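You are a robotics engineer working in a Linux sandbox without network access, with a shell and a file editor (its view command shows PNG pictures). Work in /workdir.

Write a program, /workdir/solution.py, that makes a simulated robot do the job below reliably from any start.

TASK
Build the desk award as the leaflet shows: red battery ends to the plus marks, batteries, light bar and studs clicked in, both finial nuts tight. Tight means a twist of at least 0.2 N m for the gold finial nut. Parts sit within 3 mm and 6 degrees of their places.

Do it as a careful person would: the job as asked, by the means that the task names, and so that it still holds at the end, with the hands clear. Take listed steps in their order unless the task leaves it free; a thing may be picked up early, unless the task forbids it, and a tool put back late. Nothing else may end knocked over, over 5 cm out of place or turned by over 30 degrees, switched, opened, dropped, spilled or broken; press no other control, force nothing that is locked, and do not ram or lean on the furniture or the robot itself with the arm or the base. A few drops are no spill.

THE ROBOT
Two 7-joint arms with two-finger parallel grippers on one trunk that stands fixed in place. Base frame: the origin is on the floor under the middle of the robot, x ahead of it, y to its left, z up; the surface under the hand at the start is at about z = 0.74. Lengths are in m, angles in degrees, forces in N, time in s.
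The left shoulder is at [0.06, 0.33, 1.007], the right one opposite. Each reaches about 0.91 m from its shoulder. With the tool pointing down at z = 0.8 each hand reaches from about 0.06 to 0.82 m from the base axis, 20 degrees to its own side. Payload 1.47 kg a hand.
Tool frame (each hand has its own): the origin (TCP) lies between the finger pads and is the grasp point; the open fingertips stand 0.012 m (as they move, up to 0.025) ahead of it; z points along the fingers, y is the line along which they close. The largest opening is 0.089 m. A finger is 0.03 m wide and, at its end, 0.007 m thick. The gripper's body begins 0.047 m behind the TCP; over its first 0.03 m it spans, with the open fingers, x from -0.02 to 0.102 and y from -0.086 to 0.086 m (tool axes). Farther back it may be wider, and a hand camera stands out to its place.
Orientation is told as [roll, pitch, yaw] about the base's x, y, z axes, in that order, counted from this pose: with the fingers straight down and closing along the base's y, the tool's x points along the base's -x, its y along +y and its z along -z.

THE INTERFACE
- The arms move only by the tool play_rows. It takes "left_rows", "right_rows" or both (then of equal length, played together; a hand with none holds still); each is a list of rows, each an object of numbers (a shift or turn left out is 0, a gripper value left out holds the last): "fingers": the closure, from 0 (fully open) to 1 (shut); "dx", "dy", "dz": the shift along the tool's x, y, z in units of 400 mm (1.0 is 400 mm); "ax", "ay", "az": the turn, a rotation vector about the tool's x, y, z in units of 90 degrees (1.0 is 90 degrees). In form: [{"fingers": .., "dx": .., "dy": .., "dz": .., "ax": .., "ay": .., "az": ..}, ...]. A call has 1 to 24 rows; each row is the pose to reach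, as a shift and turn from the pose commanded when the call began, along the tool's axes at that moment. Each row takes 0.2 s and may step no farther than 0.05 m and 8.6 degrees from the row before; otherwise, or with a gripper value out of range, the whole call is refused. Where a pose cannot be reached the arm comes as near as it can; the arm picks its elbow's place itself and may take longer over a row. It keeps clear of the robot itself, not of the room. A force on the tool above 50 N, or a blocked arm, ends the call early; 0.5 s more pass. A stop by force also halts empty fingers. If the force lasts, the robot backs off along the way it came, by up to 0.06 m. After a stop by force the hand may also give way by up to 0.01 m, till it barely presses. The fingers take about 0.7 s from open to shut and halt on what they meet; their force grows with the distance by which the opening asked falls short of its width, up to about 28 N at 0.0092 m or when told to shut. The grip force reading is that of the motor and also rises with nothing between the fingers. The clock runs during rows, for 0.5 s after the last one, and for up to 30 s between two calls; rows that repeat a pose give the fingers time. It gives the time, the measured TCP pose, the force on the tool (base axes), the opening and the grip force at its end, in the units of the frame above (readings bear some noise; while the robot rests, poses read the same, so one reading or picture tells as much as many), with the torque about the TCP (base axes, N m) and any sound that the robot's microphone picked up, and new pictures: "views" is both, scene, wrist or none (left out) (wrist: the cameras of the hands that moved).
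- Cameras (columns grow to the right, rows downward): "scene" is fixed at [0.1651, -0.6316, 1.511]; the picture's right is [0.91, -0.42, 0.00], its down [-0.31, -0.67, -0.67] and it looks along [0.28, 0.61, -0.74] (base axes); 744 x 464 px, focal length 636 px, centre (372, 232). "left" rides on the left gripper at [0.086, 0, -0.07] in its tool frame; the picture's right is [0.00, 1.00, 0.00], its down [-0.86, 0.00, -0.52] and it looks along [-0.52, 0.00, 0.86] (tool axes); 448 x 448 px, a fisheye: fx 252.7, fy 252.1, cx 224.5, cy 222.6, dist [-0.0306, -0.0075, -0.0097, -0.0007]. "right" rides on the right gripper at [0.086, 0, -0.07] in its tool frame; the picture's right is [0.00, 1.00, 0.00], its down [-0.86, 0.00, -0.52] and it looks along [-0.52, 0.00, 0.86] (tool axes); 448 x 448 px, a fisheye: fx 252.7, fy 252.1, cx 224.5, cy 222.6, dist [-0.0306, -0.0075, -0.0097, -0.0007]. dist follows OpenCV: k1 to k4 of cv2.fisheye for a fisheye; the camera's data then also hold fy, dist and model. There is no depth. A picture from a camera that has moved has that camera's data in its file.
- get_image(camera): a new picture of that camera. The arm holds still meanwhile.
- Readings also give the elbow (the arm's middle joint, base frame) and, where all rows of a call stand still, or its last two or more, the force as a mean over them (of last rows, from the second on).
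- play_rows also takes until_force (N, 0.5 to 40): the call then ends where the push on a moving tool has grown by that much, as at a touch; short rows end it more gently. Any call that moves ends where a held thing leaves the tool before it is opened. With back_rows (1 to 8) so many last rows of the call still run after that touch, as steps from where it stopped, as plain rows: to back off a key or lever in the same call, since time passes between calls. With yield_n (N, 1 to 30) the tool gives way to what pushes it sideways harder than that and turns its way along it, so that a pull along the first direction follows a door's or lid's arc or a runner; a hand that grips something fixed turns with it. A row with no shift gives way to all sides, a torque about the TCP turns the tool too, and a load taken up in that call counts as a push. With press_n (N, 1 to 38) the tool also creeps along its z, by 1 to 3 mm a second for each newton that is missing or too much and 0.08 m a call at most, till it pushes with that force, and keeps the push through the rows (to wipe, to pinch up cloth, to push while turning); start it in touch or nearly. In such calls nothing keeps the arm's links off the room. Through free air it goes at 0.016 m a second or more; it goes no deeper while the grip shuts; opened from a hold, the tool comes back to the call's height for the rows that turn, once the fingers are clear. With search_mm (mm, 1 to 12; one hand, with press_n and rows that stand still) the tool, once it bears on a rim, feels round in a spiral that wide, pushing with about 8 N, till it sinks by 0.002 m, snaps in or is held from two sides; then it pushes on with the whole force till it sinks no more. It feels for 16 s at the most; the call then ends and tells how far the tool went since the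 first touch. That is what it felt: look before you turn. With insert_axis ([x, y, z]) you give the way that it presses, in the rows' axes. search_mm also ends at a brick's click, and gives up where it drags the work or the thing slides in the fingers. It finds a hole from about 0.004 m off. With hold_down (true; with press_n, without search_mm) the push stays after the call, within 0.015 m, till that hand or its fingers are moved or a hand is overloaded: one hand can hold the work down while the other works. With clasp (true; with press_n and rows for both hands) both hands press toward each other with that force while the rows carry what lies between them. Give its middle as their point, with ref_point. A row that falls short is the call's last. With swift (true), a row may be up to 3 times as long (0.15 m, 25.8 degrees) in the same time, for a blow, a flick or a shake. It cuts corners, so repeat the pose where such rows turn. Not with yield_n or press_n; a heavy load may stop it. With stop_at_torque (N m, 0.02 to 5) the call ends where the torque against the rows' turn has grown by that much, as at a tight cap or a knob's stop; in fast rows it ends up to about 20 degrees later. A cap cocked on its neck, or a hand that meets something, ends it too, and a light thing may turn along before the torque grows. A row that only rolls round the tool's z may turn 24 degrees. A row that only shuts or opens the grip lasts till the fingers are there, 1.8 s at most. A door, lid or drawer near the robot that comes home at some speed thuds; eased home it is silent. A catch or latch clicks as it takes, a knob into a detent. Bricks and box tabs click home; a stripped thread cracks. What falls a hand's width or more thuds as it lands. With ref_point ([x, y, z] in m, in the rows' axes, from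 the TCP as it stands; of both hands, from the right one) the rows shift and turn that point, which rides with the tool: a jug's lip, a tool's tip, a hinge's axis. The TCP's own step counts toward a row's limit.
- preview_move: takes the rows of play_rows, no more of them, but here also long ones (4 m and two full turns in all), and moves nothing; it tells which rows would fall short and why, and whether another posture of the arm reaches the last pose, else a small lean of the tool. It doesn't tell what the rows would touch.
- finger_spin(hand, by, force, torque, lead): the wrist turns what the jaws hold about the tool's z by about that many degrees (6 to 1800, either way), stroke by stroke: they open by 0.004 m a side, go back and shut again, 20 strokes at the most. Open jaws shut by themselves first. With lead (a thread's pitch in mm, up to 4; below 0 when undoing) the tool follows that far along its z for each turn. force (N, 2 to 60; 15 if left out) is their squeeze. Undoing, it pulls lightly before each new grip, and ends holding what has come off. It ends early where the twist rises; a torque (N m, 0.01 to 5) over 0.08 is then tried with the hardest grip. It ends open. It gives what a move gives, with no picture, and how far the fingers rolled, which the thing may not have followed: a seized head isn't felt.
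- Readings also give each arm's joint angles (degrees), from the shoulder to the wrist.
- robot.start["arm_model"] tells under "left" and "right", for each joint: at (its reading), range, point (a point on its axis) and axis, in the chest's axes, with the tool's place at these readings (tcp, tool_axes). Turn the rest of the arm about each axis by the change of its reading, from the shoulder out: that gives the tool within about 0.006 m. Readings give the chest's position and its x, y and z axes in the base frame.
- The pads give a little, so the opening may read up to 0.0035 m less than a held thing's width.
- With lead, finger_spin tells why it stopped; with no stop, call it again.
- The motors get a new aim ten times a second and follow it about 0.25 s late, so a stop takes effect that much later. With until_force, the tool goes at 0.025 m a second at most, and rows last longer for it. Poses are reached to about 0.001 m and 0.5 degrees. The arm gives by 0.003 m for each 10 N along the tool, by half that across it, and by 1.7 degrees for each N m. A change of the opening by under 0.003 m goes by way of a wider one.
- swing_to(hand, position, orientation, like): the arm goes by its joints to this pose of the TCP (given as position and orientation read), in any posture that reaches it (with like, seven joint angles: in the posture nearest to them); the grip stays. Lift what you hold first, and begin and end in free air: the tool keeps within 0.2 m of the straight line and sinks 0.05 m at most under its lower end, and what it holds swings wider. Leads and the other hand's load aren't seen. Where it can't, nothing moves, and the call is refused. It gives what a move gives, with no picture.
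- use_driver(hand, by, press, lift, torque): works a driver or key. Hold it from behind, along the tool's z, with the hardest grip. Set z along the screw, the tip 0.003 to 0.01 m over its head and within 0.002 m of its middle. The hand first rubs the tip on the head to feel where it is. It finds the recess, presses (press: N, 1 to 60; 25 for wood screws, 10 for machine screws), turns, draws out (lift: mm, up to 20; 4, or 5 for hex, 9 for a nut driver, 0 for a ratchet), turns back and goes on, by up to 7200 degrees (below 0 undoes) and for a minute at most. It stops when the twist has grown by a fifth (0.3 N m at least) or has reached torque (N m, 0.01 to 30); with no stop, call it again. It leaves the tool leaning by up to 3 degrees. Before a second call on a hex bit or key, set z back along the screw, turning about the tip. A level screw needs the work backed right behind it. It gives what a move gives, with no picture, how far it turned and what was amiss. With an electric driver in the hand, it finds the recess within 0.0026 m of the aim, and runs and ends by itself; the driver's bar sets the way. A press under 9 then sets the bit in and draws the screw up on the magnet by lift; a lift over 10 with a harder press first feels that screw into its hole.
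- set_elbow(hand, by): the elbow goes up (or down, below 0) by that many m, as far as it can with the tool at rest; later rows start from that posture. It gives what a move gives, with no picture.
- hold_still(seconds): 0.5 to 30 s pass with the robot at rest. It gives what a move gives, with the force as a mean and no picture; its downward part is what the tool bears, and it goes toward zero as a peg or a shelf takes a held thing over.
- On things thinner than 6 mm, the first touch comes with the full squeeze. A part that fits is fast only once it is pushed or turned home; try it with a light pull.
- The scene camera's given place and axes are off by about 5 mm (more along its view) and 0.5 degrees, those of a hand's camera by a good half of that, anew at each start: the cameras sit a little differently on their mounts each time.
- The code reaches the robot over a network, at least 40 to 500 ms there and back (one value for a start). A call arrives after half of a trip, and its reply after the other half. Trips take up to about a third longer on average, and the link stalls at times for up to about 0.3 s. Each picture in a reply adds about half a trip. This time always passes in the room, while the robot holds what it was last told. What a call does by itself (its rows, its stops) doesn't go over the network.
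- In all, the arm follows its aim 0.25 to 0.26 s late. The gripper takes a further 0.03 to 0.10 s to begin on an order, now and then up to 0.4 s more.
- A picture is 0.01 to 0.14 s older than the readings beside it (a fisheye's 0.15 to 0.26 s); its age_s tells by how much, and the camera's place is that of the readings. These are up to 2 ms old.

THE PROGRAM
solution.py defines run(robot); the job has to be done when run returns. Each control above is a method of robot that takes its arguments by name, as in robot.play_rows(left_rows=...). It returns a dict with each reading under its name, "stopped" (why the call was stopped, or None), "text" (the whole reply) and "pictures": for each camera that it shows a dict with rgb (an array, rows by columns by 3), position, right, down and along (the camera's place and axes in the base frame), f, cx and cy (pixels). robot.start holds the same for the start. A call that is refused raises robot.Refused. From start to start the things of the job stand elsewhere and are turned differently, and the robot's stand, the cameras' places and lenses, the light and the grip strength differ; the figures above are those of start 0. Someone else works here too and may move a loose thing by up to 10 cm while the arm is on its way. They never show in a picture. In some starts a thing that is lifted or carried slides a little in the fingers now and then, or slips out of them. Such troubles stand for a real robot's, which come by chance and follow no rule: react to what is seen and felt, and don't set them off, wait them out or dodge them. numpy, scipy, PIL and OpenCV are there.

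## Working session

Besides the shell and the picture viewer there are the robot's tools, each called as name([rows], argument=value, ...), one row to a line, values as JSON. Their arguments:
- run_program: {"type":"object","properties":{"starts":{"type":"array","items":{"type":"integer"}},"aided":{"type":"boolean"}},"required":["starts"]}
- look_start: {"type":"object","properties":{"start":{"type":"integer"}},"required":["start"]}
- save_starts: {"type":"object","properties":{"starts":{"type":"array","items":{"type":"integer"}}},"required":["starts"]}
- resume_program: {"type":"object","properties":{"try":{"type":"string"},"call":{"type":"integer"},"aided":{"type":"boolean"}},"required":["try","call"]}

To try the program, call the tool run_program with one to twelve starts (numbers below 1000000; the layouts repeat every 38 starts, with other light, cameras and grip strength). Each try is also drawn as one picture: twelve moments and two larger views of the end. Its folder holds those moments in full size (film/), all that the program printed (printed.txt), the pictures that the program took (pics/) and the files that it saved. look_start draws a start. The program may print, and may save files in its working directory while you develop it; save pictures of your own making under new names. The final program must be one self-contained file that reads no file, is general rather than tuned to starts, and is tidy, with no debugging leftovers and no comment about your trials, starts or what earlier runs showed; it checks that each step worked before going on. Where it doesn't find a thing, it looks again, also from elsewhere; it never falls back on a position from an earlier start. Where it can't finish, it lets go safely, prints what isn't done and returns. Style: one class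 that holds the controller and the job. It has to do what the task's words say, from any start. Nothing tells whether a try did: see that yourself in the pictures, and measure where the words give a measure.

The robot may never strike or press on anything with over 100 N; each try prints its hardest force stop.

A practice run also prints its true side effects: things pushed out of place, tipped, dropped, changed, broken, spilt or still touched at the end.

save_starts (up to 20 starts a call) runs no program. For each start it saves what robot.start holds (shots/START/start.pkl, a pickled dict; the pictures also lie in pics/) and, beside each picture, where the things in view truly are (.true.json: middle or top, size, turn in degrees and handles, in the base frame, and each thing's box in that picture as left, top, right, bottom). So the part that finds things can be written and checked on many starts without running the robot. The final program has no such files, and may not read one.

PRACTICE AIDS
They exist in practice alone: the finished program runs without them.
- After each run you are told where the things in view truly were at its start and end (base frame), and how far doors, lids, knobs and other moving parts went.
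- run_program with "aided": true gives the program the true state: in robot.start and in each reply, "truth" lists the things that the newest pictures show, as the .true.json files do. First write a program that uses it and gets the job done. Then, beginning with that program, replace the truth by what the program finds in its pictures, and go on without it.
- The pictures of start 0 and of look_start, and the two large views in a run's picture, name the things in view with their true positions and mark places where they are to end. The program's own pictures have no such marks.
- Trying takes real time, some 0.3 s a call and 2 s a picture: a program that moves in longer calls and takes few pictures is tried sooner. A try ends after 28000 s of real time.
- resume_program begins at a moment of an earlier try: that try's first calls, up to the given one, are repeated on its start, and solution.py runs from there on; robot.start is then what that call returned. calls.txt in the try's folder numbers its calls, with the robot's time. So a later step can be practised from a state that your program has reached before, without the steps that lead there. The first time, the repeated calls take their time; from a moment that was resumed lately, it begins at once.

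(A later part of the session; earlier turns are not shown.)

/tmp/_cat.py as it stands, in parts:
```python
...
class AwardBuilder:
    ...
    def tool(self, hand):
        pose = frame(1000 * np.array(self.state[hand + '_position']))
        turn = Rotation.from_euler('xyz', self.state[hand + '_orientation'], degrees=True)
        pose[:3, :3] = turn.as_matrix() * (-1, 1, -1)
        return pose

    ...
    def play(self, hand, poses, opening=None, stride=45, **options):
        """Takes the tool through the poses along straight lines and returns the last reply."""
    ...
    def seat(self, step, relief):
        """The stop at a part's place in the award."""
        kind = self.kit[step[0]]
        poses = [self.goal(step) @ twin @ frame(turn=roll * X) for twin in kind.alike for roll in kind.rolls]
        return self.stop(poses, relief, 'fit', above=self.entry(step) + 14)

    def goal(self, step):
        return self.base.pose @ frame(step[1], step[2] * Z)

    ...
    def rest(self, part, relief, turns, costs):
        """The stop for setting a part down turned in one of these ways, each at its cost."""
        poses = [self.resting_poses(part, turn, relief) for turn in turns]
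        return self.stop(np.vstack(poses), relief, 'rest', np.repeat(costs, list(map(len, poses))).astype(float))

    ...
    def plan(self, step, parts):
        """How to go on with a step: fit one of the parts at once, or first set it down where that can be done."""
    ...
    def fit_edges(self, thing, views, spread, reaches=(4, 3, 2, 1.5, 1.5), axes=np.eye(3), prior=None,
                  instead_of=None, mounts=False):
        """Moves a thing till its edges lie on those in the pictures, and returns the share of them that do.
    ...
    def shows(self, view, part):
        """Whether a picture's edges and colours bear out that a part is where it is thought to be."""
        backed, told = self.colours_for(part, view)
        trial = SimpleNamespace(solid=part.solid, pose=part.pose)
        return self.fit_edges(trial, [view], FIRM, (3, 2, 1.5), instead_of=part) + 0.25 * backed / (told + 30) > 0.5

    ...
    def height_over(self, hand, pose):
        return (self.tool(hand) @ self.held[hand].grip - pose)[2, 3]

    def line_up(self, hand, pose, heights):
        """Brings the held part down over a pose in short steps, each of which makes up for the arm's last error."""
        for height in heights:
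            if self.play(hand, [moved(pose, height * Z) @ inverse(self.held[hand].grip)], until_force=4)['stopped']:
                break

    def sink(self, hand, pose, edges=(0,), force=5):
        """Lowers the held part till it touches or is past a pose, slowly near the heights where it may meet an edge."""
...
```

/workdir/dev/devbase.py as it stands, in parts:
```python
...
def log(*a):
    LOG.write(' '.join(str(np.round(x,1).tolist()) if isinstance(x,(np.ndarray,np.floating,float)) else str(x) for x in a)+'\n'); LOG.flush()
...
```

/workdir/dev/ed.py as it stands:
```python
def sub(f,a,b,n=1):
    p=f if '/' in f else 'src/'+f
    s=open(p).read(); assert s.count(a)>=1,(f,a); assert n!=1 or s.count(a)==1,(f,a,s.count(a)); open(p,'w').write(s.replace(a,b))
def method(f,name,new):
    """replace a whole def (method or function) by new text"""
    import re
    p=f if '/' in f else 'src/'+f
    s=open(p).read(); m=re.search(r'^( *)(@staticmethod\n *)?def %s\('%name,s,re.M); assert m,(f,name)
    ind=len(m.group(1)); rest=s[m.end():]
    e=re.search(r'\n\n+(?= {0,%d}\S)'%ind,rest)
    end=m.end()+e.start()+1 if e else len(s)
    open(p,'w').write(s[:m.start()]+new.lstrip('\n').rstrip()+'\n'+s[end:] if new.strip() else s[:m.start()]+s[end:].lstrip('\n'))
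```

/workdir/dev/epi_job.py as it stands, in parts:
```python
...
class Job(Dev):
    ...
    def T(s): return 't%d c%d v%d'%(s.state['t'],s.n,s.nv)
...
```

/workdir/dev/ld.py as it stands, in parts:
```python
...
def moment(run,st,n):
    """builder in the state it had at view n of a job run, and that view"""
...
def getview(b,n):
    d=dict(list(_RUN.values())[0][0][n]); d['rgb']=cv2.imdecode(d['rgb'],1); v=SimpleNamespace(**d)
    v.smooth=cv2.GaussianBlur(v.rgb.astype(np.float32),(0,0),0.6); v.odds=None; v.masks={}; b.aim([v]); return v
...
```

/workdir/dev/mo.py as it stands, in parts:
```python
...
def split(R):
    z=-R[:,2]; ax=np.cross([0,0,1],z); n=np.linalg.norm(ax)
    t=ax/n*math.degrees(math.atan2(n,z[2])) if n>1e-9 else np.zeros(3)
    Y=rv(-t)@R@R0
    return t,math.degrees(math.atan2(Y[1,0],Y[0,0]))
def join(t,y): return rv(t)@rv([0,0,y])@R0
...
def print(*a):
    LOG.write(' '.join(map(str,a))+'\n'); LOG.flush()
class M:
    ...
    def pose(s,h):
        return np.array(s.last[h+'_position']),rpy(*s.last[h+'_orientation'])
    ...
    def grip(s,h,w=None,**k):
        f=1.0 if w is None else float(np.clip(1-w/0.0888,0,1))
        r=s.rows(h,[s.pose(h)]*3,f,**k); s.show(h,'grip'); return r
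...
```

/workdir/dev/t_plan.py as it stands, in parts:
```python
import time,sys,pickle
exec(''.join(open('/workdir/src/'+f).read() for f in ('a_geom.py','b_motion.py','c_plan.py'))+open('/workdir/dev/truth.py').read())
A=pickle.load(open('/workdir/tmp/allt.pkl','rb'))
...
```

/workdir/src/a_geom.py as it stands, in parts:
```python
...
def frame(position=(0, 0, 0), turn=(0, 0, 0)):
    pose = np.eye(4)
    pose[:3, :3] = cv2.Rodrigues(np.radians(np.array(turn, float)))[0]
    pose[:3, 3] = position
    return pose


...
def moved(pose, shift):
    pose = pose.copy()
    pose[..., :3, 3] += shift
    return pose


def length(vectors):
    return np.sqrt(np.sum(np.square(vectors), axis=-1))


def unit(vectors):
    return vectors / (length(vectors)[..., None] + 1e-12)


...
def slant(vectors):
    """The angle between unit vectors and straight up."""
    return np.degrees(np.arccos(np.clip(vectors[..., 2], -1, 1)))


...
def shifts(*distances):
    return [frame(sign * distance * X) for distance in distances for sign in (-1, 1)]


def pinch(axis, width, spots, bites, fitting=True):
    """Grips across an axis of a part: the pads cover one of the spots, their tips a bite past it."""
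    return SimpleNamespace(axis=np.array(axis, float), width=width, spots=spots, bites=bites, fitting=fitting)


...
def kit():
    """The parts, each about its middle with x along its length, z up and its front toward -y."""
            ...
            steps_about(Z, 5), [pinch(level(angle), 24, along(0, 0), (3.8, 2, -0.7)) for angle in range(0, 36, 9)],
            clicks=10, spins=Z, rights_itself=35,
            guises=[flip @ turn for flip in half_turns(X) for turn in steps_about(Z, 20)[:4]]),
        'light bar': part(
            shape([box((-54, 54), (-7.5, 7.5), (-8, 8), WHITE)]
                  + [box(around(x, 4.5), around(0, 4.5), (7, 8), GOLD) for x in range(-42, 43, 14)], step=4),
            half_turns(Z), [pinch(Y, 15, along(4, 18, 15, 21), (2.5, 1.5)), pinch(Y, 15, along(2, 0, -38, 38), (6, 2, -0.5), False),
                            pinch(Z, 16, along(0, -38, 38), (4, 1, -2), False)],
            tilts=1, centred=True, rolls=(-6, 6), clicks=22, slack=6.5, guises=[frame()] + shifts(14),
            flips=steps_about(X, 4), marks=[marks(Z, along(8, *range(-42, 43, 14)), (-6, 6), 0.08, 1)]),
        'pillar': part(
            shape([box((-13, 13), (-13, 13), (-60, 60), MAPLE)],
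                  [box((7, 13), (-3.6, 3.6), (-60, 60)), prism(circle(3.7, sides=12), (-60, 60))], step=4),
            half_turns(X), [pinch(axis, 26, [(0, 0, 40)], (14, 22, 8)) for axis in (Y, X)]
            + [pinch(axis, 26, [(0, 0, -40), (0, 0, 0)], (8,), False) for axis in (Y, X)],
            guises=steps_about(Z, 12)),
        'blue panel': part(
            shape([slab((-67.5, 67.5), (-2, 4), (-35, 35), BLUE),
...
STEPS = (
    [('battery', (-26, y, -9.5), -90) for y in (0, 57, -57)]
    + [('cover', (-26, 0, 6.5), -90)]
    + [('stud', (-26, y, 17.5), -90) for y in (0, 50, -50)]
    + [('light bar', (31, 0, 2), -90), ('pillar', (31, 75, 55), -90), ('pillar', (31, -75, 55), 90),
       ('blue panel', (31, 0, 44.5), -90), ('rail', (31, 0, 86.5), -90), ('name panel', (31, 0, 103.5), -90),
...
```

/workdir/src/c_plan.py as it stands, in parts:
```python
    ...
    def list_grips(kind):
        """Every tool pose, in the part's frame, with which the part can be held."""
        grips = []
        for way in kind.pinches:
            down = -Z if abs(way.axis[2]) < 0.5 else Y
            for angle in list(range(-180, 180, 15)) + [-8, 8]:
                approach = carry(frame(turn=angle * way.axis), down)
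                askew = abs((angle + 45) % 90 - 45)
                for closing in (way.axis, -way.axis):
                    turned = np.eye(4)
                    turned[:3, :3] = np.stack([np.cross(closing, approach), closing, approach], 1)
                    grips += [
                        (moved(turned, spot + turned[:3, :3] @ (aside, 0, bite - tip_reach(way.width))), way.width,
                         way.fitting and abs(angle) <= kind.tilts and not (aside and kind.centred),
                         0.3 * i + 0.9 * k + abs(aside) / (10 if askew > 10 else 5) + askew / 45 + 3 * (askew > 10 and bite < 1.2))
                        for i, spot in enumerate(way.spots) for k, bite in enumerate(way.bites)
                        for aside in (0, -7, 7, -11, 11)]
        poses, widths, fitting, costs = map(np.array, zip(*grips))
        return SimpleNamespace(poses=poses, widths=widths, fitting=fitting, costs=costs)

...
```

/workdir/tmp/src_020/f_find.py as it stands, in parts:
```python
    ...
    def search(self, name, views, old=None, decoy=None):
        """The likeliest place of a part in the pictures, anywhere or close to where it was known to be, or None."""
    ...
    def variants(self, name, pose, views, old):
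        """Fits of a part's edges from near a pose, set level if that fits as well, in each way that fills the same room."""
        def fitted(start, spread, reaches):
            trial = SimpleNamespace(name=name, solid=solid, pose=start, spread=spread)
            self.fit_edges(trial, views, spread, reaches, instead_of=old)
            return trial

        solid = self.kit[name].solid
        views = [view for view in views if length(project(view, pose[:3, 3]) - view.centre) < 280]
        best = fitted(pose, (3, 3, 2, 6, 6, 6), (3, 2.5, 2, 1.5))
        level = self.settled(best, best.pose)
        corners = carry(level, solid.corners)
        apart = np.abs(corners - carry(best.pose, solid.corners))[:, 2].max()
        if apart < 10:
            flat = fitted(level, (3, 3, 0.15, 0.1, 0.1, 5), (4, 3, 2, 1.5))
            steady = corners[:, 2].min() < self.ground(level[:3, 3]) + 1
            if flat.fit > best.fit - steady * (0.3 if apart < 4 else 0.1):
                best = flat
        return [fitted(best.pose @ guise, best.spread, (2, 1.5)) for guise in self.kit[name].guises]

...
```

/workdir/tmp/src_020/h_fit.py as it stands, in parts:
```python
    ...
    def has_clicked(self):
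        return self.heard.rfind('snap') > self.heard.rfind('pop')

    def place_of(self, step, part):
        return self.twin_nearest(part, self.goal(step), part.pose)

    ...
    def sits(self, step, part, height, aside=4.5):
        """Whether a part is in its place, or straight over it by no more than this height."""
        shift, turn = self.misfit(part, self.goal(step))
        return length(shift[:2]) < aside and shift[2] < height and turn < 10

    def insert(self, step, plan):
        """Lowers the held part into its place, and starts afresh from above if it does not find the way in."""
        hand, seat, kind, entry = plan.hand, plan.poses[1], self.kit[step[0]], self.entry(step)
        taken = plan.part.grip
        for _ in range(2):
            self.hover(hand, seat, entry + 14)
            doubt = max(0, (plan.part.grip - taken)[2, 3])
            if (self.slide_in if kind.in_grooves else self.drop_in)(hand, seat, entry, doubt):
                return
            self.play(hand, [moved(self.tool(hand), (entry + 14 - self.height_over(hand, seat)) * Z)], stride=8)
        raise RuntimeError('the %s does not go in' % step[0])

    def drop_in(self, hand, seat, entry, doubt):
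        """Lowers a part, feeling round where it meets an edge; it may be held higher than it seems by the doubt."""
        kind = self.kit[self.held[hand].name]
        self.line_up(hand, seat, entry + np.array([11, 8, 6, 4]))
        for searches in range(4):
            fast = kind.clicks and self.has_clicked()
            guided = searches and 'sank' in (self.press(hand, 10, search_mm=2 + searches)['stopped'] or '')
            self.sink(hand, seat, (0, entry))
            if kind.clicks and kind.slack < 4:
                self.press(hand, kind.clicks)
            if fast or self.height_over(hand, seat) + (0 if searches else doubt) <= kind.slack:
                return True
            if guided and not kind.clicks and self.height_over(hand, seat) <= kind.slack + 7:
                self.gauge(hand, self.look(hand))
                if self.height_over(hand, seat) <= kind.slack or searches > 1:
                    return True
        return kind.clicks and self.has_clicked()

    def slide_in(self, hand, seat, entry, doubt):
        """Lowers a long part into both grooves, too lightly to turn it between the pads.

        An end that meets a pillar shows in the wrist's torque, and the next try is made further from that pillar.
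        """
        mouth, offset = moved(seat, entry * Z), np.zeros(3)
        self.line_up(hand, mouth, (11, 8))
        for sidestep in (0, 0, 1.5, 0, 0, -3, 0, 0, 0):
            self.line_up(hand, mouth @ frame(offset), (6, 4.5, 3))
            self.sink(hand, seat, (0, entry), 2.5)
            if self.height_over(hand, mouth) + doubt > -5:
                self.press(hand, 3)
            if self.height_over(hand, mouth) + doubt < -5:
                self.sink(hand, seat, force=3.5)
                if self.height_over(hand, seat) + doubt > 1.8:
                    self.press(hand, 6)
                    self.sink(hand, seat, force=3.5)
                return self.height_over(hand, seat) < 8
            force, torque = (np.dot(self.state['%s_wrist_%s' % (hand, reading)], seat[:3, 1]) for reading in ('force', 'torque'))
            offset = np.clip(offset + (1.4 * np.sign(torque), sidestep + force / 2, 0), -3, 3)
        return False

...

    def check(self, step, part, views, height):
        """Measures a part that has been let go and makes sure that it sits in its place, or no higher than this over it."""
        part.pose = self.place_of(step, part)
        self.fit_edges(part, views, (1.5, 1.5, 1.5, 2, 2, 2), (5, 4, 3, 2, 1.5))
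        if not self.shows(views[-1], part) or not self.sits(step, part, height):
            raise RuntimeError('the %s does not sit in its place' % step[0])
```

```bash
cd /workdir && for d in runs/01[5-9]_start* runs/020_start*; do [ -f $d/log.txt ] || continue; echo "$(basename $d): $(awk '/^STEP/{on=index($0,"STEP light")==1} on' $d/log.txt | grep -E "^  (sink|press|check|SETBACK)|snap" | sed -E 's/ F \[.*//; s/ \[[-0-9.,]*\] f0.*TRUE/ T/; s/ y-?[0-9]+ t[0-9]+ v[0-9]+//; s/   >> [0-9]+ //; s/^  //' | head -9 | tr '\n' ';' | cut -c1-230)"; done
```

```text
015_start76: SETBACK the light bar is not between the fingers t521 c232 v80;SETBACK the light bar is not between the fingers t544 c244 v87;SETBACK no way is seen to take the light bar t594 c276 v97;SETBACK the light bar is not between the fing
015_start77: SETBACK the light bar is not between the fingers t489 c220 v68;SETBACK the light bar is not between the fingers t507 c229 v73;SETBACK no way is seen to take the light bar t557 c260 v83;SETBACK the light bar is not between the fing
015_start78: sink [2.3,0.8,6.0];check [0.7,1.4,1.5] [0.0,-2.0,0.0] f0.90 s-0.53  v69;SETBACK the light bar does not sit in its place t471 c233 v69;SETBACK no way is seen to take the light bar t524 c249 v81;SETBACK no way is seen to take the li
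015_start79: 
015_start80: SETBACK the light bar is not between the fingers t390 c166 v61;SETBACK the light bar is not between the fingers t404 c173 v64;SETBACK the light bar is not between the fingers t433 c187 v67;SETBACK the light bar is not between the 
015_start81: SETBACK no way is seen to take the light bar t551 c210 v78;SETBACK no way is seen to take the light bar t627 c235 v93;SETBACK no way is seen to take the light bar t709 c264 v108;SETBACK no way is seen to take the light bar t785 c2
015_start82: SETBACK the light bar is not between the fingers t506 c197 v61;SETBACK the light bar is not between the fingers t533 c209 v64;sink [-0.6,-1.2,5.6];check [-1.0,0.6,0.6] [1.0,-0.0,-0.0] f0.88 s-0.18  v70;SETBACK the light bar does n
015_start83: SETBACK no way is seen to take the light bar t571 c227 v77;SETBACK no way is seen to take the light bar t662 c264 v92;SETBACK no way is seen to take the light bar t751 c299 v107;SETBACK no way is seen to take the light bar t838 c3
015_start84: SETBACK the light bar is not between the fingers t405 c192 v61;SETBACK the light bar is not between the fingers t425 c203 v66;SETBACK the light bar is not between the fingers t439 c212 v69;SETBACK the light bar is not between the 
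015_start85: SETBACK the light bar is not between the fingers t509 c188 v73;SETBACK the light bar is not between the fingers t567 c207 v81;SETBACK the light bar is not between the fingers t592 c217 v84;SETBACK no way is seen to take the light 
015_start86: SETBACK no way is seen to take the light bar t612 c248 v83;SETBACK no way is seen to take the light bar t649 c263 v98;SETBACK no way is seen to take the light bar t685 c278 v113;SETBACK no way is seen to take the light bar t722 c2
015_start87: SETBACK no way is seen to take the light bar t610 c234 v83;SETBACK no way is seen to take the light bar t693 c267 v98;SETBACK no way is seen to take the light bar t781 c304 v113;SETBACK no way is seen to take the light bar t868 c3
016_start117: sink [-1.5,0.3,1.2];check [-0.8,0.7,1.4] [0.0,-0.0,0.0] f0.89 s0.90  v78;w 6 (left hand): the force on the tool changed by as much as was asked snap;check [-0.4,0.5,0.3] [0.0,-0.0,0.0] f0.92 s0.97  v79;
016_start119: sink [0.8,0.3,0.9];sink [-0.2,0.2,2.5];check [0.3,-0.5,2.1] [0.0,-1.0,-0.0] f0.91 s0.61  v70; 6 (right hand): the force on the tool changed by as much as was asked snap;check [0.1,-0.9,0.2] [-0.0,-1.0,-0.0] f0.91 s0.86  v71;
016_start121: 
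016_start124: sink [0.5,0.7,2.8];sink [-0.4,-0.1,4.2];check [0.7,1.2,0.6] [0.0,-3.0,0.0] f0.85 s0.87  v74;w 5 (left hand): the force on the tool changed by as much as was asked snap;check [0.1,0.9,0.1] [0.0,-1.0,0.0] f0.91 s0.98  v75;
016_start125: sink [0.4,-0.2,0.4];sink [-0.1,0.4,4.7];check [-0.1,0.2,0.9] T[-0.6,-0.4,1.0]; 6 (right hand): the force on the tool changed by as much as was asked snap;check [-0.2,0.4,-0.1] T[-0.6,-0.4,0.0];
016_start126: w 7 (left hand): the force on the tool changed by as much as was asked snap;sink [-0.1,0.4,0.2];check [0.1,0.5,0.6] [0.0,-2.0,0.0] f0.93 s0.96  v78;
016_start133: sink [0.4,0.5,8.5];press 10 {'search_mm': 3} [-1.5,1.0,1.2];sink [-1.5,0.8,1.4];check [-0.8,0.5,1.0] [1.0,-0.0,-0.0] f0.91 s0.94  v72;w 6 (left hand): the force on the tool changed by as much as was asked snap;check [-0.1,0.1,0.2]
016_start136: sink [0.0,0.6,1.6];check [-0.2,1.0,1.1] [1.0,3.0,0.0] f0.81 s0.98  v178;w 6 (left hand): the force on the tool changed by as much as was asked snap;check [0.0,0.3,0.1] [0.0,-1.0,0.0] f0.81 s0.98  v179;
016_start137:  7 (right hand): the force on the tool changed by as much as was asked snap;sink [-0.2,-0.2,0.7];check [-0.0,-0.5,0.8] [-0.0,-2.0,0.0] f0.89 s0.81  v64;
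016_start142: sink [0.8,0.3,0.5];sink [0.2,0.1,4.7];check [-2.9,0.1,1.7] [-0.0,2.0,-0.0] f0.96 s0.99  v83; 6 (right hand): the force on the tool changed by as much as was asked snap;check [-1.2,1.0,0.4] [-1.0,-1.0,-0.0] f0.98 s0.95  v84;
016_start144: sink [-0.4,0.2,1.4];check [-0.3,0.3,1.6] [-1.0,2.0,-0.0] f0.93 s0.95  v76; 6 (right hand): the force on the tool changed by as much as was asked snap;check [-0.4,0.2,0.3] [-0.0,-1.0,0.0] f0.95 s0.88  v77;
016_start151: sink [0.4,-0.2,5.1];check [-0.7,0.6,0.8] [1.0,-0.0,0.0] f0.85 s0.95  v81;w 5 (left hand): the force on the tool changed by as much as was asked snap;check [-0.1,-0.0,-0.3] [0.0,-1.0,1.0] f0.88 s0.98  v82;
017_start142: 
018_start137: 
019_start137: 
020_start155: sink [1.0,0.1,5.4];check [-0.8,-0.1,1.5] T[-1.0,0.7,1.0];w 5 (left hand): the force on the tool changed by as much as was asked snap;check [-0.5,0.0,-0.0] T[0.0,0.7,0.0];
020_start158: sink [-0.2,0.3,5.3];check [-2.6,-0.5,1.5] [0.0,-0.0,-0.0] f0.86 s0.95  v80;w 6 (left hand): the force on the tool changed by as much as was asked snap;check [-1.0,-0.7,0.2] [0.0,-1.0,-0.0] f0.90 s0.98  v82;
020_start159: sink [-0.5,0.6,0.7];sink [0.5,-0.6,6.0];press 10 {'search_mm': 3} [-1.1,0.1,1.2];sink [-1.1,0.1,1.2];check [-2.5,-0.5,1.7] T[-1.2,0.9,1.0];w 6 (left hand): the force on the tool changed by as much as was asked snap;check [-1.1,-0.
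020_start162: 
020_start163: SETBACK the light bar is not between the fingers t573 c228 v74;sink [3.0,2.2,0.5];sink [1.4,0.8,5.8];check [0.3,1.3,1.6] [0.0,-2.0,-0.0] f0.85 s0.95  v87;w 6 (left hand): the force on the tool changed by as much as was asked snap;
020_start164: sink [0.5,-0.1,5.2];check [-0.0,0.3,1.8] [-0.0,-3.0,-0.0] f0.87 s0.94  v90;w 6 (left hand): the force on the tool changed by as much as was asked snap;check [0.3,0.7,0.3] [-0.0,-1.0,-0.0] f0.93 s0.98  v92;
020_start170: sink [1.7,0.6,7.0];press 10 {'search_mm': 3} [-0.5,-7.4,3.8];sink [-0.5,-7.9,3.9];check [0.7,0.7,1.1] [-2.0,-1.0,1.0] f0.55 s-0.02  v80;press 14  [456.7,-19.9,816.4];press 22  [456.8,-18.7,816.1];press 30  [457.2,-17.8,816.1];SETB
020_start171: sink [0.6,0.6,5.0];check [0.6,1.2,1.0] T[0.3,-0.3,1.0];w 6 (left hand): the force on the tool changed by as much as was asked snap;check [0.7,0.8,0.4] T[0.3,-0.3,0.0];
020_start174: sink [0.1,-0.7,5.1];check [-1.8,-0.4,1.5] [0.0,0.0,0.0] f0.87 s0.95  v85;w 6 (left hand): the force on the tool changed by as much as was asked snap;check [-0.6,-0.4,0.2] [0.0,-1.0,-0.0] f0.93 s0.98  v87;
020_start175: sink [0.5,0.4,5.6];check [0.3,0.1,1.7] [-0.0,2.0,0.0] f0.90 s0.96  v72; 6 (right hand): the force on the tool changed by as much as was asked snap;check [0.4,-0.2,0.8] [0.0,-0.0,0.0] f0.88 s0.99  v74;
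020_start182: sink [-0.2,0.7,5.1];check [0.5,0.2,1.5] [-0.0,-2.0,0.0] f0.93 s0.63  v76; 5 (right hand): the force on the tool changed by as much as was asked snap;check [0.2,-0.3,-0.0] [-0.0,0.0,0.0] f0.89 s0.93  v78;
020_start189: sink [0.5,0.3,4.8];check [0.7,-0.3,1.7] [0.0,-2.0,-0.0] f0.84 s0.90  v76;w 6 (left hand): the force on the tool changed by as much as was asked snap;check [-0.0,0.2,-0.2] [-0.0,-0.0,-0.0] f0.93 s0.99  v78;
```

```bash
cd /workdir && cat dev/vw.py; python dev/vw.py 20 "[(170,84,'light bar'),(170,85,'light bar'),(170,86,'light bar'),(170,87,'light bar'),(170,88,'light bar'),(170,89,'light bar')]" 3 110 2
```

```text
exec(open('/workdir/dev/ld.py').read())
# vw.py run "[(st,n,name or None),...]" cols half zoom
ims=[]; run=int(sys.argv[1]); cols,half,zoom=(int(sys.argv[3]),int(sys.argv[4]),float(sys.argv[5])) if len(sys.argv)>3 else (4,223,.85)
for st,n,name in eval(sys.argv[2]):
    b,v=moment(run,st,n); W=list(_RUN.values())[0][1]
    b2,_=moment(run,st,min(n+1,len(W)-1)); things=[p for p in b2.loose+b2.placed if p.name==name]+[p for p in [moment(run,st,n)[0].held[v.hand]] if p and p.name==name]
    things.sort(key=lambda p:length(project(v,p.pose[:3,3])-v.centre))
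    c=things[0].pose[:3,3] if things and half<200 else carry(v.pose,(0,0,100))
    ims.append(label(crop(v,c,half,zoom,things[:1]),'%d v%d %s'%(st,n,v.tag)))
sheet(ims,cols)
```

View /workdir/tmp/a.png

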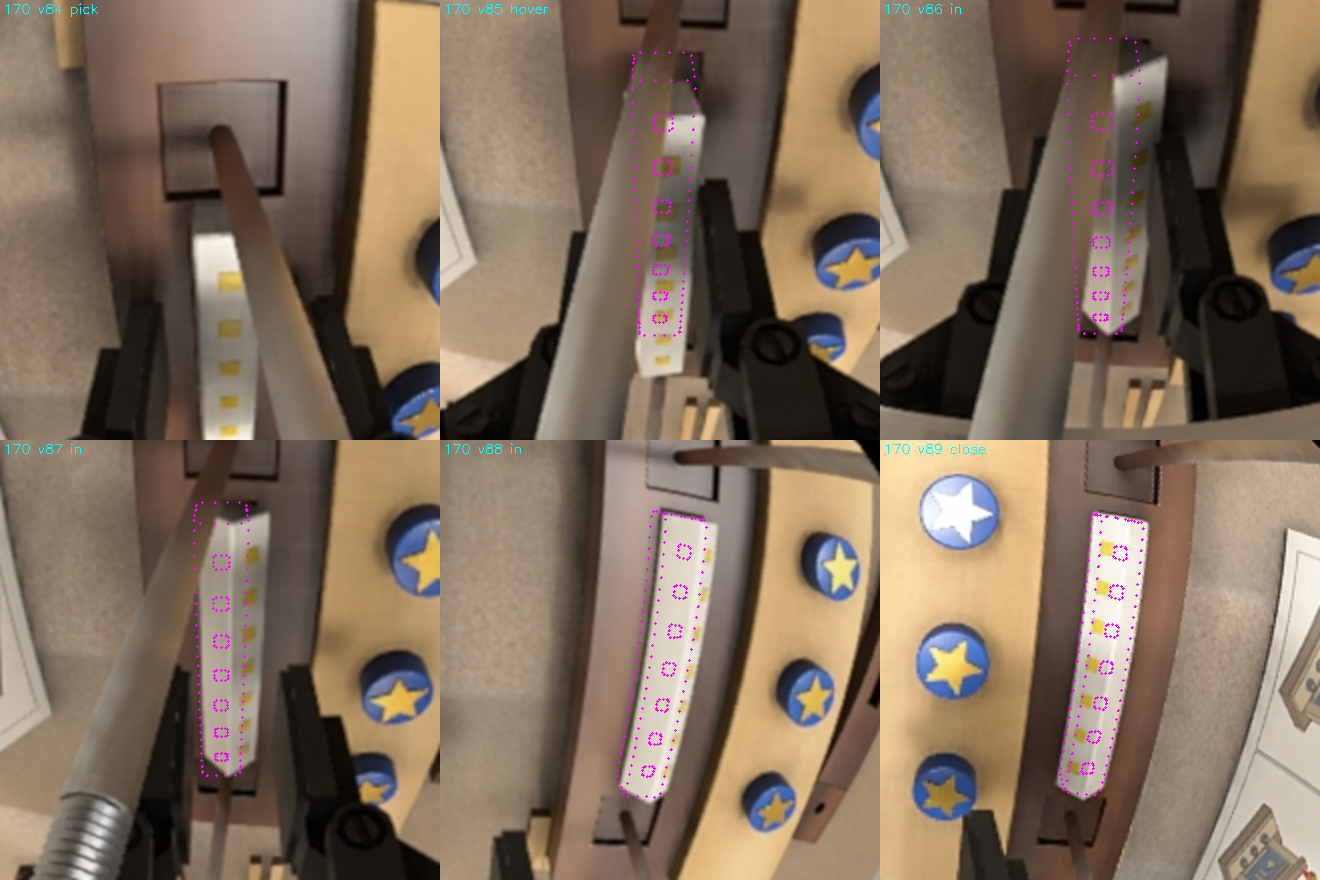

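```bash
cd /workdir && grep -A4 "'light bar': part" tmp/src_016/a_geom.py | tail -3; for d in runs/016_start* runs/020_start*; do [ -f $d/log.txt ] || continue; echo "$(basename $d): $(awk '/^STEP/{on=index($0,"STEP light")==1} on' $d/log.txt | grep -A4 -E "^  plan [a-z]* fit" | grep -E "plan|sink|held|gauge" | head -4 | sed -E 's/\[[-0-9.,]*\] > //; s/^  //; s/ t[0-9]+ c.*//; s/err.*//' | tr '\n' ';' | cut -c1-230)"; done
```

```text
                  + [box(around(x, 4.5), around(0, 4.5), (7, 8), GOLD) for x in range(-42, 43, 14)], step=4),
            half_turns(Z), [pinch(Y, 15, along(4, 18, 15, 21), (2.5, 1.5)), pinch(Y, 15, along(2, 0, -38, 38), (6, 2, -0.5), False),
                            pinch(Z, 16, along(0, -38, 38), (4, 1, -2), False)],
016_start117: plan left fit 2.7 [456.0,130.0,781.0] lean [0.0,6.0] head [-83.0,-90.0] grip [18.0,0.0,27.0] [33, 20];held w14.9 [0.1,0.0,0.1];gauge [-0.1,-0.2,-0.0]  v75;sink [-1.5,0.3,1.2] F [0.0,0.0,2.0] c243;
016_start119: plan right fit 3.6 [556.0,130.0,781.0] lean [0.0,6.0] head [-0.0,90.0] grip [18.0,0.0,27.0] [33, 20];held w15.0 [0.4,0.0,-0.0];gauge [-0.4,-1.3,0.3]  v67;sink [-0.2,0.2,2.5] F [-0.0,-1.0,1.0] c216;
016_start121: 
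016_start124: plan left fit 2.6 [456.0,-20.0,781.0] lean [0.0,6.0] head [-30.0,-90.0] grip [18.0,0.0,27.0] [33, 20];held w15.1 [0.5,0.0,0.0];gauge [-0.0,-0.0,0.0]  v71;sink [-0.4,-0.1,4.2] F [0.0,0.0,2.0] c242;
016_start125: plan right fit 2.7 [557.0,-70.0,781.0] lean [0.0,6.0] head [-0.0,90.0] grip [18.0,0.0,27.0] [33, 20];held w15.3 [-0.5,0.0,-0.8];gauge [0.3,0.2,-0.4] ;sink [-0.1,0.4,4.7] F [0.0,0.0,2.0] c237;
016_start126: plan left fit 2.8 [506.0,80.0,781.0] lean [0.0,6.0] head [-119.0,-90.0] grip [18.0,0.0,27.0] [33, 20];held w15.2 [0.0,0.0,-0.1];gauge [0.0,-0.0,-0.1]  v75;sink [-0.1,0.4,0.2] F [2.0,-1.0,0.0] c257;
016_start133: plan left fit 2.8 [606.0,130.0,781.0] lean [0.0,6.0] head [-61.0,-90.0] grip [18.0,0.0,27.0] [33, 20];held w15.1 [-0.2,0.0,-1.2];gauge [-0.3,1.8,1.2]  v69;sink [0.4,0.5,8.5] F [-0.0,1.0,1.0] c261;
016_start136: plan left fit 2.1 [556.0,-20.0,781.0] lean [0.0,6.0] head [-90.0,-90.0] grip [18.0,0.0,27.0] [33, 24];held w15.3 [0.0,0.0,-0.3];gauge [-0.2,-0.2,0.0]  v175;sink [0.0,0.6,1.6] F [-1.0,-0.0,1.0] c391;
016_start137: plan right fit 2.7 [505.0,-70.0,781.0] lean [0.0,6.0] head [89.0,90.0] grip [18.0,0.0,27.0] [33, 20];held w14.7 [0.2,0.0,-0.7];gauge [-0.1,-0.1,0.0]  v61;sink [-0.2,-0.2,0.7] F [1.0,0.0,-0.0] c191;
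016_start142: plan right fit 2.4 [506.0,81.0,781.0] lean [0.0,6.0] head [-0.0,90.0] grip [18.0,0.0,27.0] [33, 24];held w15.2 [-0.5,0.0,-0.8];gauge [0.5,1.2,-0.5]  v80;sink [0.2,0.1,4.7] F [0.0,-1.0,1.0] c274;
016_start144: plan right fit 2.0 [457.0,-20.0,781.0] lean [0.0,6.0] head [0.0,90.0] grip [18.0,0.0,27.0] [33, 24];held w15.3 [-0.6,0.0,-0.5];gauge [0.0,-0.0,-0.1]  v73;sink [-0.4,0.2,1.4] F [-1.0,0.0,1.0] c215;
016_start151: plan left fit 2.7 [456.0,79.0,781.0] lean [0.0,6.0] head [-90.0,-90.0] grip [18.0,0.0,27.0] [33, 20];held w15.3 [0.3,0.0,-0.1];gauge [-0.1,-0.1,-0.1]  v78;sink [0.4,-0.2,5.1] F [-0.0,0.0,2.0] c251;
020_start155: plan left fit 2.7 [456.0,129.0,781.0] lean [0.0,6.0] head [-83.0,-90.0] grip [18.0,0.0,27.0] [33, 20];held w15.1 [-0.4,0.0,-0.2];gauge [0.0,-0.1,-0.3] ;sink [1.0,0.1,5.4] F [0.0,0.0,1.0] c219;
020_start158: plan left fit 2.8 [556.0,-21.0,781.0] lean [0.0,6.0] head [60.0,-90.0] grip [18.0,0.0,27.0] [33, 20];held w15.2 [-0.4,0.0,0.3];gauge [-0.0,-0.0,0.0]  v76;sink [-0.2,0.3,5.3] F [-1.0,2.0,1.0] c236;
020_start159: plan left fit 2.6 [556.0,-21.0,781.0] lean [0.0,6.0] head [-30.0,-90.0] grip [18.0,0.0,27.0] [33, 20];held w15.4 [0.2,0.0,0.1];gauge [0.5,2.2,2.5] ;sink [0.5,-0.6,6.0] F [-0.0,0.0,1.0] c279;
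020_start162: 
020_start163: plan left fit 3.1 [556.0,-70.0,781.0] lean [0.0,6.0] head [-91.0,-90.0] grip [18.0,0.0,27.0] [33, 20];held w14.9 [0.3,0.0,0.1];gauge [-0.0,-0.0,-0.1]  v83;sink [1.4,0.8,5.8] F [0.0,0.0,0.0] c260;
020_start164: plan left fit 2.8 [505.0,80.0,781.0] lean [0.0,6.0] head [-119.0,-90.0] grip [18.0,0.0,27.0] [33, 20];held w15.2 [-0.1,0.0,-0.6];gauge [-0.0,-0.0,-0.1]  v86;sink [0.5,-0.1,5.2] F [-0.0,-1.0,1.0] c279;
020_start170: plan right fit 2.7 [456.0,-21.0,781.0] lean [0.0,6.0] head [-16.0,90.0] grip [18.0,0.0,27.0] [33, 20];held w15.3 [0.0,0.0,1.0];gauge [-0.4,-1.3,0.4]  v76;sink [1.7,0.6,7.0] F [0.0,1.0,0.0] c274;
020_start171: plan left fit 2.8 [606.0,130.0,781.0] lean [0.0,6.0] head [-61.0,-90.0] grip [18.0,0.0,27.0] [33, 20];held w14.8 [0.7,0.0,-0.3];gauge [-0.1,-0.1,0.0] ;sink [0.6,0.6,5.0] F [-1.0,-1.0,1.0] c273;
020_start174: plan left fit 2.1 [556.0,-21.0,781.0] lean [0.0,6.0] head [-90.0,-90.0] grip [18.0,0.0,27.0] [33, 24];held w14.8 [0.1,0.0,-0.1];gauge [-0.0,-0.0,-0.2]  v81;sink [0.1,-0.7,5.1] F [-0.0,-0.0,1.0] c244;
020_start175: plan right fit 2.1 [506.0,-71.0,781.0] lean [0.0,6.0] head [89.0,90.0] grip [18.0,0.0,27.0] [33, 24];held w15.0 [0.4,0.0,-0.4];gauge [-0.0,-0.0,-0.0]  v68;sink [0.5,0.4,5.6] F [-1.0,-2.0,-1.0] c200;
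020_start182: plan right fit 2.7 [456.0,-20.0,781.0] lean [0.0,6.0] head [0.0,90.0] grip [18.0,0.0,27.0] [33, 20];held w15.5 [0.6,0.0,0.1];gauge [-0.2,-0.2,0.2]  v72;sink [-0.2,0.7,5.1] F [-0.0,-1.0,2.0] c262;
020_start189: plan left fit 2.7 [456.0,81.0,781.0] lean [0.0,6.0] head [-90.0,-90.0] grip [18.0,0.0,27.0] [33, 20];held w15.1 [0.3,0.0,-0.5];gauge [-0.1,-0.1,0.0]  v72;sink [0.5,0.3,4.8] F [0.0,1.0,1.0] c224;
```

```bash
cd /workdir && cat src/e_see.py && cat dev/t_re.py
```

```text
    # ------------------------------------------------------------ measuring

    def aim(self, views):
        for view in views:
            view.pose = view.nominal @ frame(*self.mount[view.hand].reshape(2, 3))

    def scenery(self, left_out=None):
        if self.base.pose is None:
            return []
        fixed = [SimpleNamespace(name='fixture', solid=solid, pose=self.base.pose) for solid in (self.tray, self.leaflet)]
        return [thing for thing in [self.base] + fixed + self.placed + self.loose if thing is not left_out]

    @staticmethod
    def is_among(part, parts):
        return any(part is other for other in parts)

    def clues(self, views, solid, itself=None):
        """For each picture: its colour odds for a solid, less what other things account for, and how far off those are."""
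        clues, own = [], list(set(solid.colours) - {STEEL})
        for view in views:
            if view.odds is None:
                view.odds = colour_odds(view, self.cast[view.hand])
            odds, depth = view.odds.copy(), np.full(view.odds.shape[1], FAR, np.uint16)
            odds[own] = np.maximum(odds[own], odds[own + [WHITE] * (GOLD in own)].max(0).clip(None, 0))
            kept = covered(view, itself)[0] if itself else []
            unclaimed = odds[:, kept]
            for thing in self.scenery(itself):
                key = id(thing.solid), thing.pose.tobytes()
                if key not in view.masks:
                    view.masks[key] = covered(view, thing)
                pixels, distances = view.masks[key]
                depth[pixels] = np.minimum(depth[pixels], distances)
                passes_for_gold = thing.name == 'pillar' or thing.name == 'cover' and not self.is_among(thing, self.placed)
                for colour in set(own) & {*thing.solid.colours, *[GOLD] * passes_for_gold}:
                    odds[colour, pixels] = odds[colour, pixels].clip(None, 0)
            odds[:, kept] = unclaimed
            clues.append((view, odds, depth))
        return clues

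    def fit_edges(self, thing, views, spread, reaches=(4, 3, 2, 1.5, 1.5), axes=np.eye(3), prior=None,
                  instead_of=None, mounts=False):
        """Moves a thing till its edges lie on those in the pictures, and returns the share of them that do.

        The spread tells how far it is likely to be off along and about the axes; with mounts, the cameras' seats are fitted too.
        """
        prior, others = thing.pose if prior is None else prior, self.scenery(instead_of or thing)
        thing.fit = thing.support = 0
        stiffness = np.diag(np.array([*spread, *[2, 2, 4, 0.2, 0.2, 0.2] * 2] if mounts else spread, float) ** -2)
        for number, reach in enumerate(reaches):
            if number % 2 == 0:
                shown = [visible_edges(view, thing, others) for view in views]
            rows, misses, weights = [], [], []
            for view, edges in zip(views, shown):
                if len(edges) > 4:
                    points, slope, miss, weight = edge_matches(view, thing, edges, reach)
                    levers = [np.hstack([slope @ turn, np.radians(np.cross(points - pivot, slope)) @ turn])
                              for turn, pivot in ((axes, thing.pose[:3, 3]), (view.pose[:3, :3], view.pose[:3, 3]))]
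                    rows.append(np.hstack([levers[0]] + [-levers[1] * (hand == view.hand) for hand in HANDS if mounts]))
                    misses.append(miss)
                    weights.append(weight)
            if not rows:
                return 0.0
            rows, misses, weights = np.vstack(rows), np.hstack(misses), np.hstack(weights)
            pull = [(prior - thing.pose)[:3, 3] @ axes, turn_of(prior @ inverse(thing.pose)) @ axes]
            pull += [-self.mount[hand] for hand in HANDS if mounts]
            step = robust_step(rows, misses, weights / 8, 0.2 + reach / 4, stiffness, np.hstack(pull))
            thing.pose = moved(frame(thing.pose[:3, 3], axes @ step[3:6]) @ moved(thing.pose, -thing.pose[:3, 3]), axes @ step[:3])
            if mounts:
                self.mount = {hand: self.mount[hand] + change for hand, change in zip(HANDS, step[6:].reshape(2, 6))}
                self.aim(views)
        found = weights * (np.abs(misses - rows @ step) < 0.9)
        thing.fit, thing.support = found.mean(), np.sum(found - 0.45)
        return thing.fit
exec(open('/workdir/dev/ld.py').read())
# t_re.py "[(run,st,[views],name),..]": re-measure a part in the given views
for run,st,ns,name in eval(sys.argv[1]):
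    b,v=moment(run,st,ns[0]); V=[getview(b,n) for n in ns]
    part=min([p for p in b.loose if p.name==name],key=lambda p:length(project(V[-1],p.pose[:3,3])-V[-1].centre))
    t=min([t for v in V for t in v.truth if tname(t)==name],key=lambda t:length(1000*np.array(t['centre'])-part.pose[:3,3]))
    for k in range(3):
        t0=time.time(); f=b.search(name,V,part)
        print(st,ns,name,'err',(f.pose[:3,3]-1000*np.array(t['centre'])).round(1),'tilt %d true %d fit %.2f'%(slant(f.pose[:3,2]),t['tilt'],f.fit),'%.1fs'%(time.time()-t0))
```

```bash
cd /workdir && python - <<'E'
exec(open('/workdir/dev/ed.py').read())
sub('a_geom.py',"""            tilts=1, centred=True, rolls=(-6, 6), clicks=22, slack=6.5, guises=[frame()] + shifts(14),
""","""            tilts=1, centred=True, rolls=(-6, 6), clicks=22, slack=3.5,
            guises=[frame()] + shifts(14) + [frame(-3 * Z, roll * X) for roll in (-30, 30, 45)],
""")
sub('f_find.py',"""        return [fitted(best.pose @ guise, best.spread, (2, 1.5)) for guise in self.kit[name].guises]""",
"""        return [fitted(best.pose @ guise, best.spread, (2, 1.5)) for guise in self.kit[name].guises]""")
E
cat > dev/t_lb4.py <<'E'
exec(open('/workdir/dev/ld.py').read())
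for ns in ([89,90],[91,92],[94,95],[97,98],[100,101],[102,103],[82,83],[73,74]):
    b,v=moment(20,170,ns[0]); V=[getview(b,n) for n in ns]
    part=[p for p in b.loose if p.name=='light bar'][0]
    for k in range(2):
        f=b.search('light bar',V,part)
        print(ns,(f.pose[:3,3]-b.base.pose[:3,3]).round(1),'up',f.pose[:3,2].round(2),'fit %.2f share %.2f'%(f.fit,f.share))
E
python dev/t_lb4.py
```

```text
[89, 90] [29.9  0.4  5. ] up [-0.71 -0.    0.71] fit 0.76 share 0.45
[89, 90] [29.9  0.4  5. ] up [-0.71 -0.    0.71] fit 0.76 share 0.45
[91, 92] [30.6 -0.3  7.5] up [-1.   -0.01  0.  ] fit 0.46 share 0.62
[91, 92] [28.  -2.3  7.5] up [-0.84  0.    0.54] fit 0.72 share 0.69
[94, 95] [31.1 -0.6  6.6] up [-0.98 -0.   -0.2 ] fit 0.69 share 0.36
[94, 95] [31.1 -0.6  6.6] up [-0.98 -0.   -0.2 ] fit 0.69 share 0.36
[97, 98] [28.7 -1.5  7.5] up [-1. -0.  0.] fit 0.49 share 0.33
[97, 98] [29.  -1.1  5.2] up [-0.85  0.    0.52] fit 0.77 share 0.42
[100, 101] [29.9 -0.1  5. ] up [-0.71 -0.01  0.71] fit 0.78 share 0.40
[100, 101] [29.7  0.   5. ] up [-0.71 -0.01  0.71] fit 0.71 share 0.39
[102, 103] [29.2 -1.4  7.5] up [-0.87 -0.    0.5 ] fit 0.64 share 0.78
[102, 103] [29.2 -1.4  7.5] up [-0.87 -0.    0.5 ] fit 0.64 share 0.78
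[82, 83] [29.9 -8.3  5.1] up [-0.04  0.06  1.  ] fit 0.89 share 0.78
[82, 83] [28.7 -8.4  5.3] up [0.1  0.06 0.99] fit 0.86 share 0.78
[73, 74] [-127.  -269.7  -21.9] up [ 0. -0.  1.] fit 0.87 share 0.39
[73, 74] [-127.  -269.7  -21.9] up [ 0. -0.  1.] fit 0.87 share 0.39
```

```bash
cd /workdir && python - <<'E'
exec(open('/workdir/dev/ed.py').read())
sub('h_fit.py',"""            if (self.slide_in if kind.in_grooves else self.drop_in)(hand, seat, entry, doubt):
""","""            lower = self.slide_in if kind.in_grooves else self.edge_in if any(kind.rolls) else self.drop_in
            if lower(hand, seat, entry, doubt):
""")
sub('h_fit.py',"""            if kind.clicks and kind.slack < 4:
""","""            if kind.clicks:
""")
sub('h_fit.py','''    def slide_in(self''','''    def edge_in(self, hand, seat, entry, doubt):
        """Dips the lower edge of a part that is held aslant into its slot, slides it up to the slot's wall, and lowers the rest."""
        downhill = unit(seat[:3, 2] * (1, 1, 0))
        for along in (0, -1.5, 1.5, -3, 3):
            self.line_up(hand, seat @ frame(along * X), entry + np.array([9, 7, 5, 4]))
            self.sink(hand, seat, (0, entry), 3)
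            touch = self.height_over(hand, seat)
            if touch + doubt > 2.5:
                self.play(hand, [moved(self.tool(hand), 3.5 * downhill)], stride=0.5, until_force=2.5)
                self.sink(hand, seat, force=3.5)
            height = self.height_over(hand, seat)
            if self.has_clicked() or height + doubt < 3.2 or height < min(touch - 2.2, entry - 1):
                return True
        return False

    def slide_in(self''')
method('h_fit.py','check','''    def check(self, step, part, views, height):
        """Measures a part that has been let go and makes sure that it sits in its place, or no higher than this over it."""
        place = self.place_of(step, part)
        trials = [SimpleNamespace(solid=part.solid, pose=place @ shift) for shift in [frame()] + shifts(7) * (part.solid.bounds[1, 0] > 40)]
        fits = [self.fit_edges(trial, views, (1.5, 1.5, 1.5, 2, 2, 2), (5, 4, 3, 2, 1.5), instead_of=part) for trial in trials]
        fits[0] += 0.06
        part.pose, part.fit = trials[np.argmax(fits)].pose, max(fits)
        if not self.shows(views[-1], part) or not self.sits(step, part, height):
            raise RuntimeError('the %s does not sit in its place' % step[0])
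''')
E
cat dev/chk.py | head -30; cat > dev/t_lb5.py <<'E'
exec(open('/workdir/dev/ld.py').read())
for ns in ([89,90],[97,98],[102,103]):
    b,v=moment(20,170,ns[0]); V=[getview(b,n) for n in ns]
    part=[p for p in b.loose if p.name=='light bar'][0]
    part.pose=b.search('light bar',V,part).pose
    p=b.plan(STEPS[7],[part]); print(part.pose[:3,2].round(2),p and (p.hand,p.stops[1].kind,round(p.cost,1),p.width,[int(slant(-(q@p.grip)[:3,2])) for q in p.poses],p.poses[1][:3,2].round(2),p.grip[:3,3].round()))
b,v=moment(20,170,79); V=[getview(b,n) for n in (79,77,78)]
part=[p for p in b.loose if p.name=='light bar'][0]
try: b.check(STEPS[7],part,V,7)
except RuntimeError as e: print(e)
print((part.pose-b.goal(STEPS[7]))[:3,3],part.fit)
E
python dev/t_lb5.py
```

```text
import glob,re,sys,collections,numpy as np
A=collections.defaultdict(list);H=collections.defaultdict(list)
for r in sys.argv[1].split(','):
  for d in glob.glob('/workdir/runs/%s_start*'%r):
    for blk in open(d+'/log.txt').read().split('STEP ')[1:]:
        name=re.match(r'[a-z ]+',blk).group().strip(); h=None
        for l in blk.split('\n'):
            m=re.match(r'  (sink|press)[^\[]*\[([^\]]*)\]',l)
            if m: h=float(m.group(2).split(',')[2])
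            m=re.match(r'  check \[([^\]]*)\] \[([^\]]*)\].*TRUE\[([^\]]*)\]',l)
            if m:
                e,t=(np.array(eval(m.group(k))) for k in (1,3))
                if np.abs(t).max()<9: A[name].append([*(e-t),e[2],t[2],np.abs(eval(m.group(2))[:2]).max()]); H[name]+=[h] if h is not None else []
for n,a in A.items():
    a=np.array(a); print('%-11s n%3d err mean'%(n,len(a)),a[:,:3].mean(0).round(1),'sd',a[:,:3].std(0).round(1),'est z top',np.sort(a[:,3])[-3:],'true z top',np.sort(a[:,4])[-2:],'tilt',np.sort(a[:,5])[-2:],'held h top',np.sort(H[n])[-4:])
[-0.71 -0.    0.71] None
[-1. -0.  0.] ('right', 'offer', np.float64(11.6), np.int64(16), [0, 45], array([0.  , 0.71, 0.71]), array([-49.,  21.,   0.]))
[-0.87 -0.    0.5 ] ('right', 'offer', np.float64(17.3), np.int64(16), [22, 45], array([0.  , 0.71, 0.71]), array([-45., -27.,   0.]))Traceback (most recent call last):
  File "/workdir/dev/t_lb5.py", line 9, in <module>
    try: b.check(STEPS[7],part,V,7)
         ~~~~~~~^^^^^^^^^^^^^^^^^^^
  File "/tmp/_cat.py", line 1686, in check
    trials = [SimpleNamespace(solid=part.solid, pose=place @ shift) for shift in [frame()] + shifts(7) * (part.solid.bounds[1, 0] > 40)]
                                                                                             ~~~~~~~~~~^~~~~~~~~~~~~~~~~~~~~~~~~~~~~~~~
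TypeError: can't multiply sequence by non-int of type 'numpy.bool'
```

```bash
cd /workdir && python - <<'E'
exec(open('/workdir/dev/ed.py').read())
sub('h_fit.py',"""for shift in [frame()] + shifts(7) * (part.solid.bounds[1, 0] > 40)]""","""for shift in [frame()] + shifts(7)]""")
sub('a_geom.py',"""                            pinch(Z, 16, along(0, -38, 38), (4, 1, -2), False)],
""","""                            pinch(Z, 16, along(0, -38, 38), (4, 1, -2), False)]
            + [pinch(unit(Z + side * Y), 21, along(0, -20, 20), (2.5,), False) for side in (-1, 1)],
""")
sub('c_plan.py',"down = -Z if abs(way.axis[2]) < 0.5 else Y","down = np.cross(way.axis, X) if way.axis[2] else -Z")
E
python dev/t_lb5.py; cat > dev/t_chk.py <<'E'
exec(open('/workdir/dev/ld.py').read())
import re
# re-run every check of some tries and print the lead of the best shifted start
for d in sorted(glob.glob('/workdir/runs/020_start*'))[int(sys.argv[1])::2]:
    st=int(d.split('start')[1]); k=-1; out=[]
    for l in open(d+'/log.txt'):
        if l.startswith('STEP'): k+=1
        m=re.match(r'  check.* v(\d+)$',l)
        if not m: continue
        n=int(m.group(1)); b,v=moment(20,st,n-1); V=[getview(b,i) for i in range(n-1,n-4,-1)]
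        V=[V[0],V[2],V[1]] if V[1].tag=='in' else [V[1],V[0]]
        step=STEPS[k]; part=min([p for p in b.loose if p.name==step[0]],key=lambda p:length((p.pose-b.goal(step))[:3,3]))
        place=b.place_of(step,part); T=[SimpleNamespace(solid=part.solid,pose=place@s) for s in [frame()]+shifts(7)]
        F=[b.fit_edges(t,V,(1.5,1.5,1.5,2,2,2),(5,4,3,2,1.5),instead_of=part) for t in T]
        j=1+int(np.argmax(F[1:]))
        if F[j]-F[0]>0.0: out.append('%s %.2f %+.2f d%.1f'%(step[0],F[0],F[j]-F[0],length((T[j].pose-place)[:2,3])))
    print(st,' | '.join(out),flush=True)
E
timeout 550 python dev/t_chk.py 0 > tmp/o1.txt 2>&1 & timeout 550 python dev/t_chk.py 1 > tmp/o2.txt 2>&1; wait; cat tmp/o1.txt tmp/o2.txt
```

```text
[-0.71 -0.    0.71] None
[-1. -0.  0.] ('right', 'offer', np.float64(11.6), np.int64(16), [0, 45], array([0.  , 0.71, 0.71]), array([-49.,  21.,   0.]))
[-0.87 -0.    0.5 ] ('right', 'offer', np.float64(17.3), np.int64(16), [22, 45], array([0.  , 0.71, 0.71]), array([-45., -27.,   0.]))
the light bar does not sit in its place
[ 0.70825475 -8.6513518   3.28878577] 0.8782627245219795
155 name panel 0.64 +0.00 d7.0
159 rail 0.62 +0.02 d7.3
163 
170 light bar 0.55 +0.33 d8.7 | light bar 0.16 +0.02 d7.6
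174 rail 0.63 +0.01 d7.7
182 rail 0.57 +0.00 d7.8
158 blue panel 0.48 +0.05 d6.4 | rail 0.65 +0.01 d7.6 | name panel 0.62 +0.01 d6.7
162 
164 
171 
175 
189 
```

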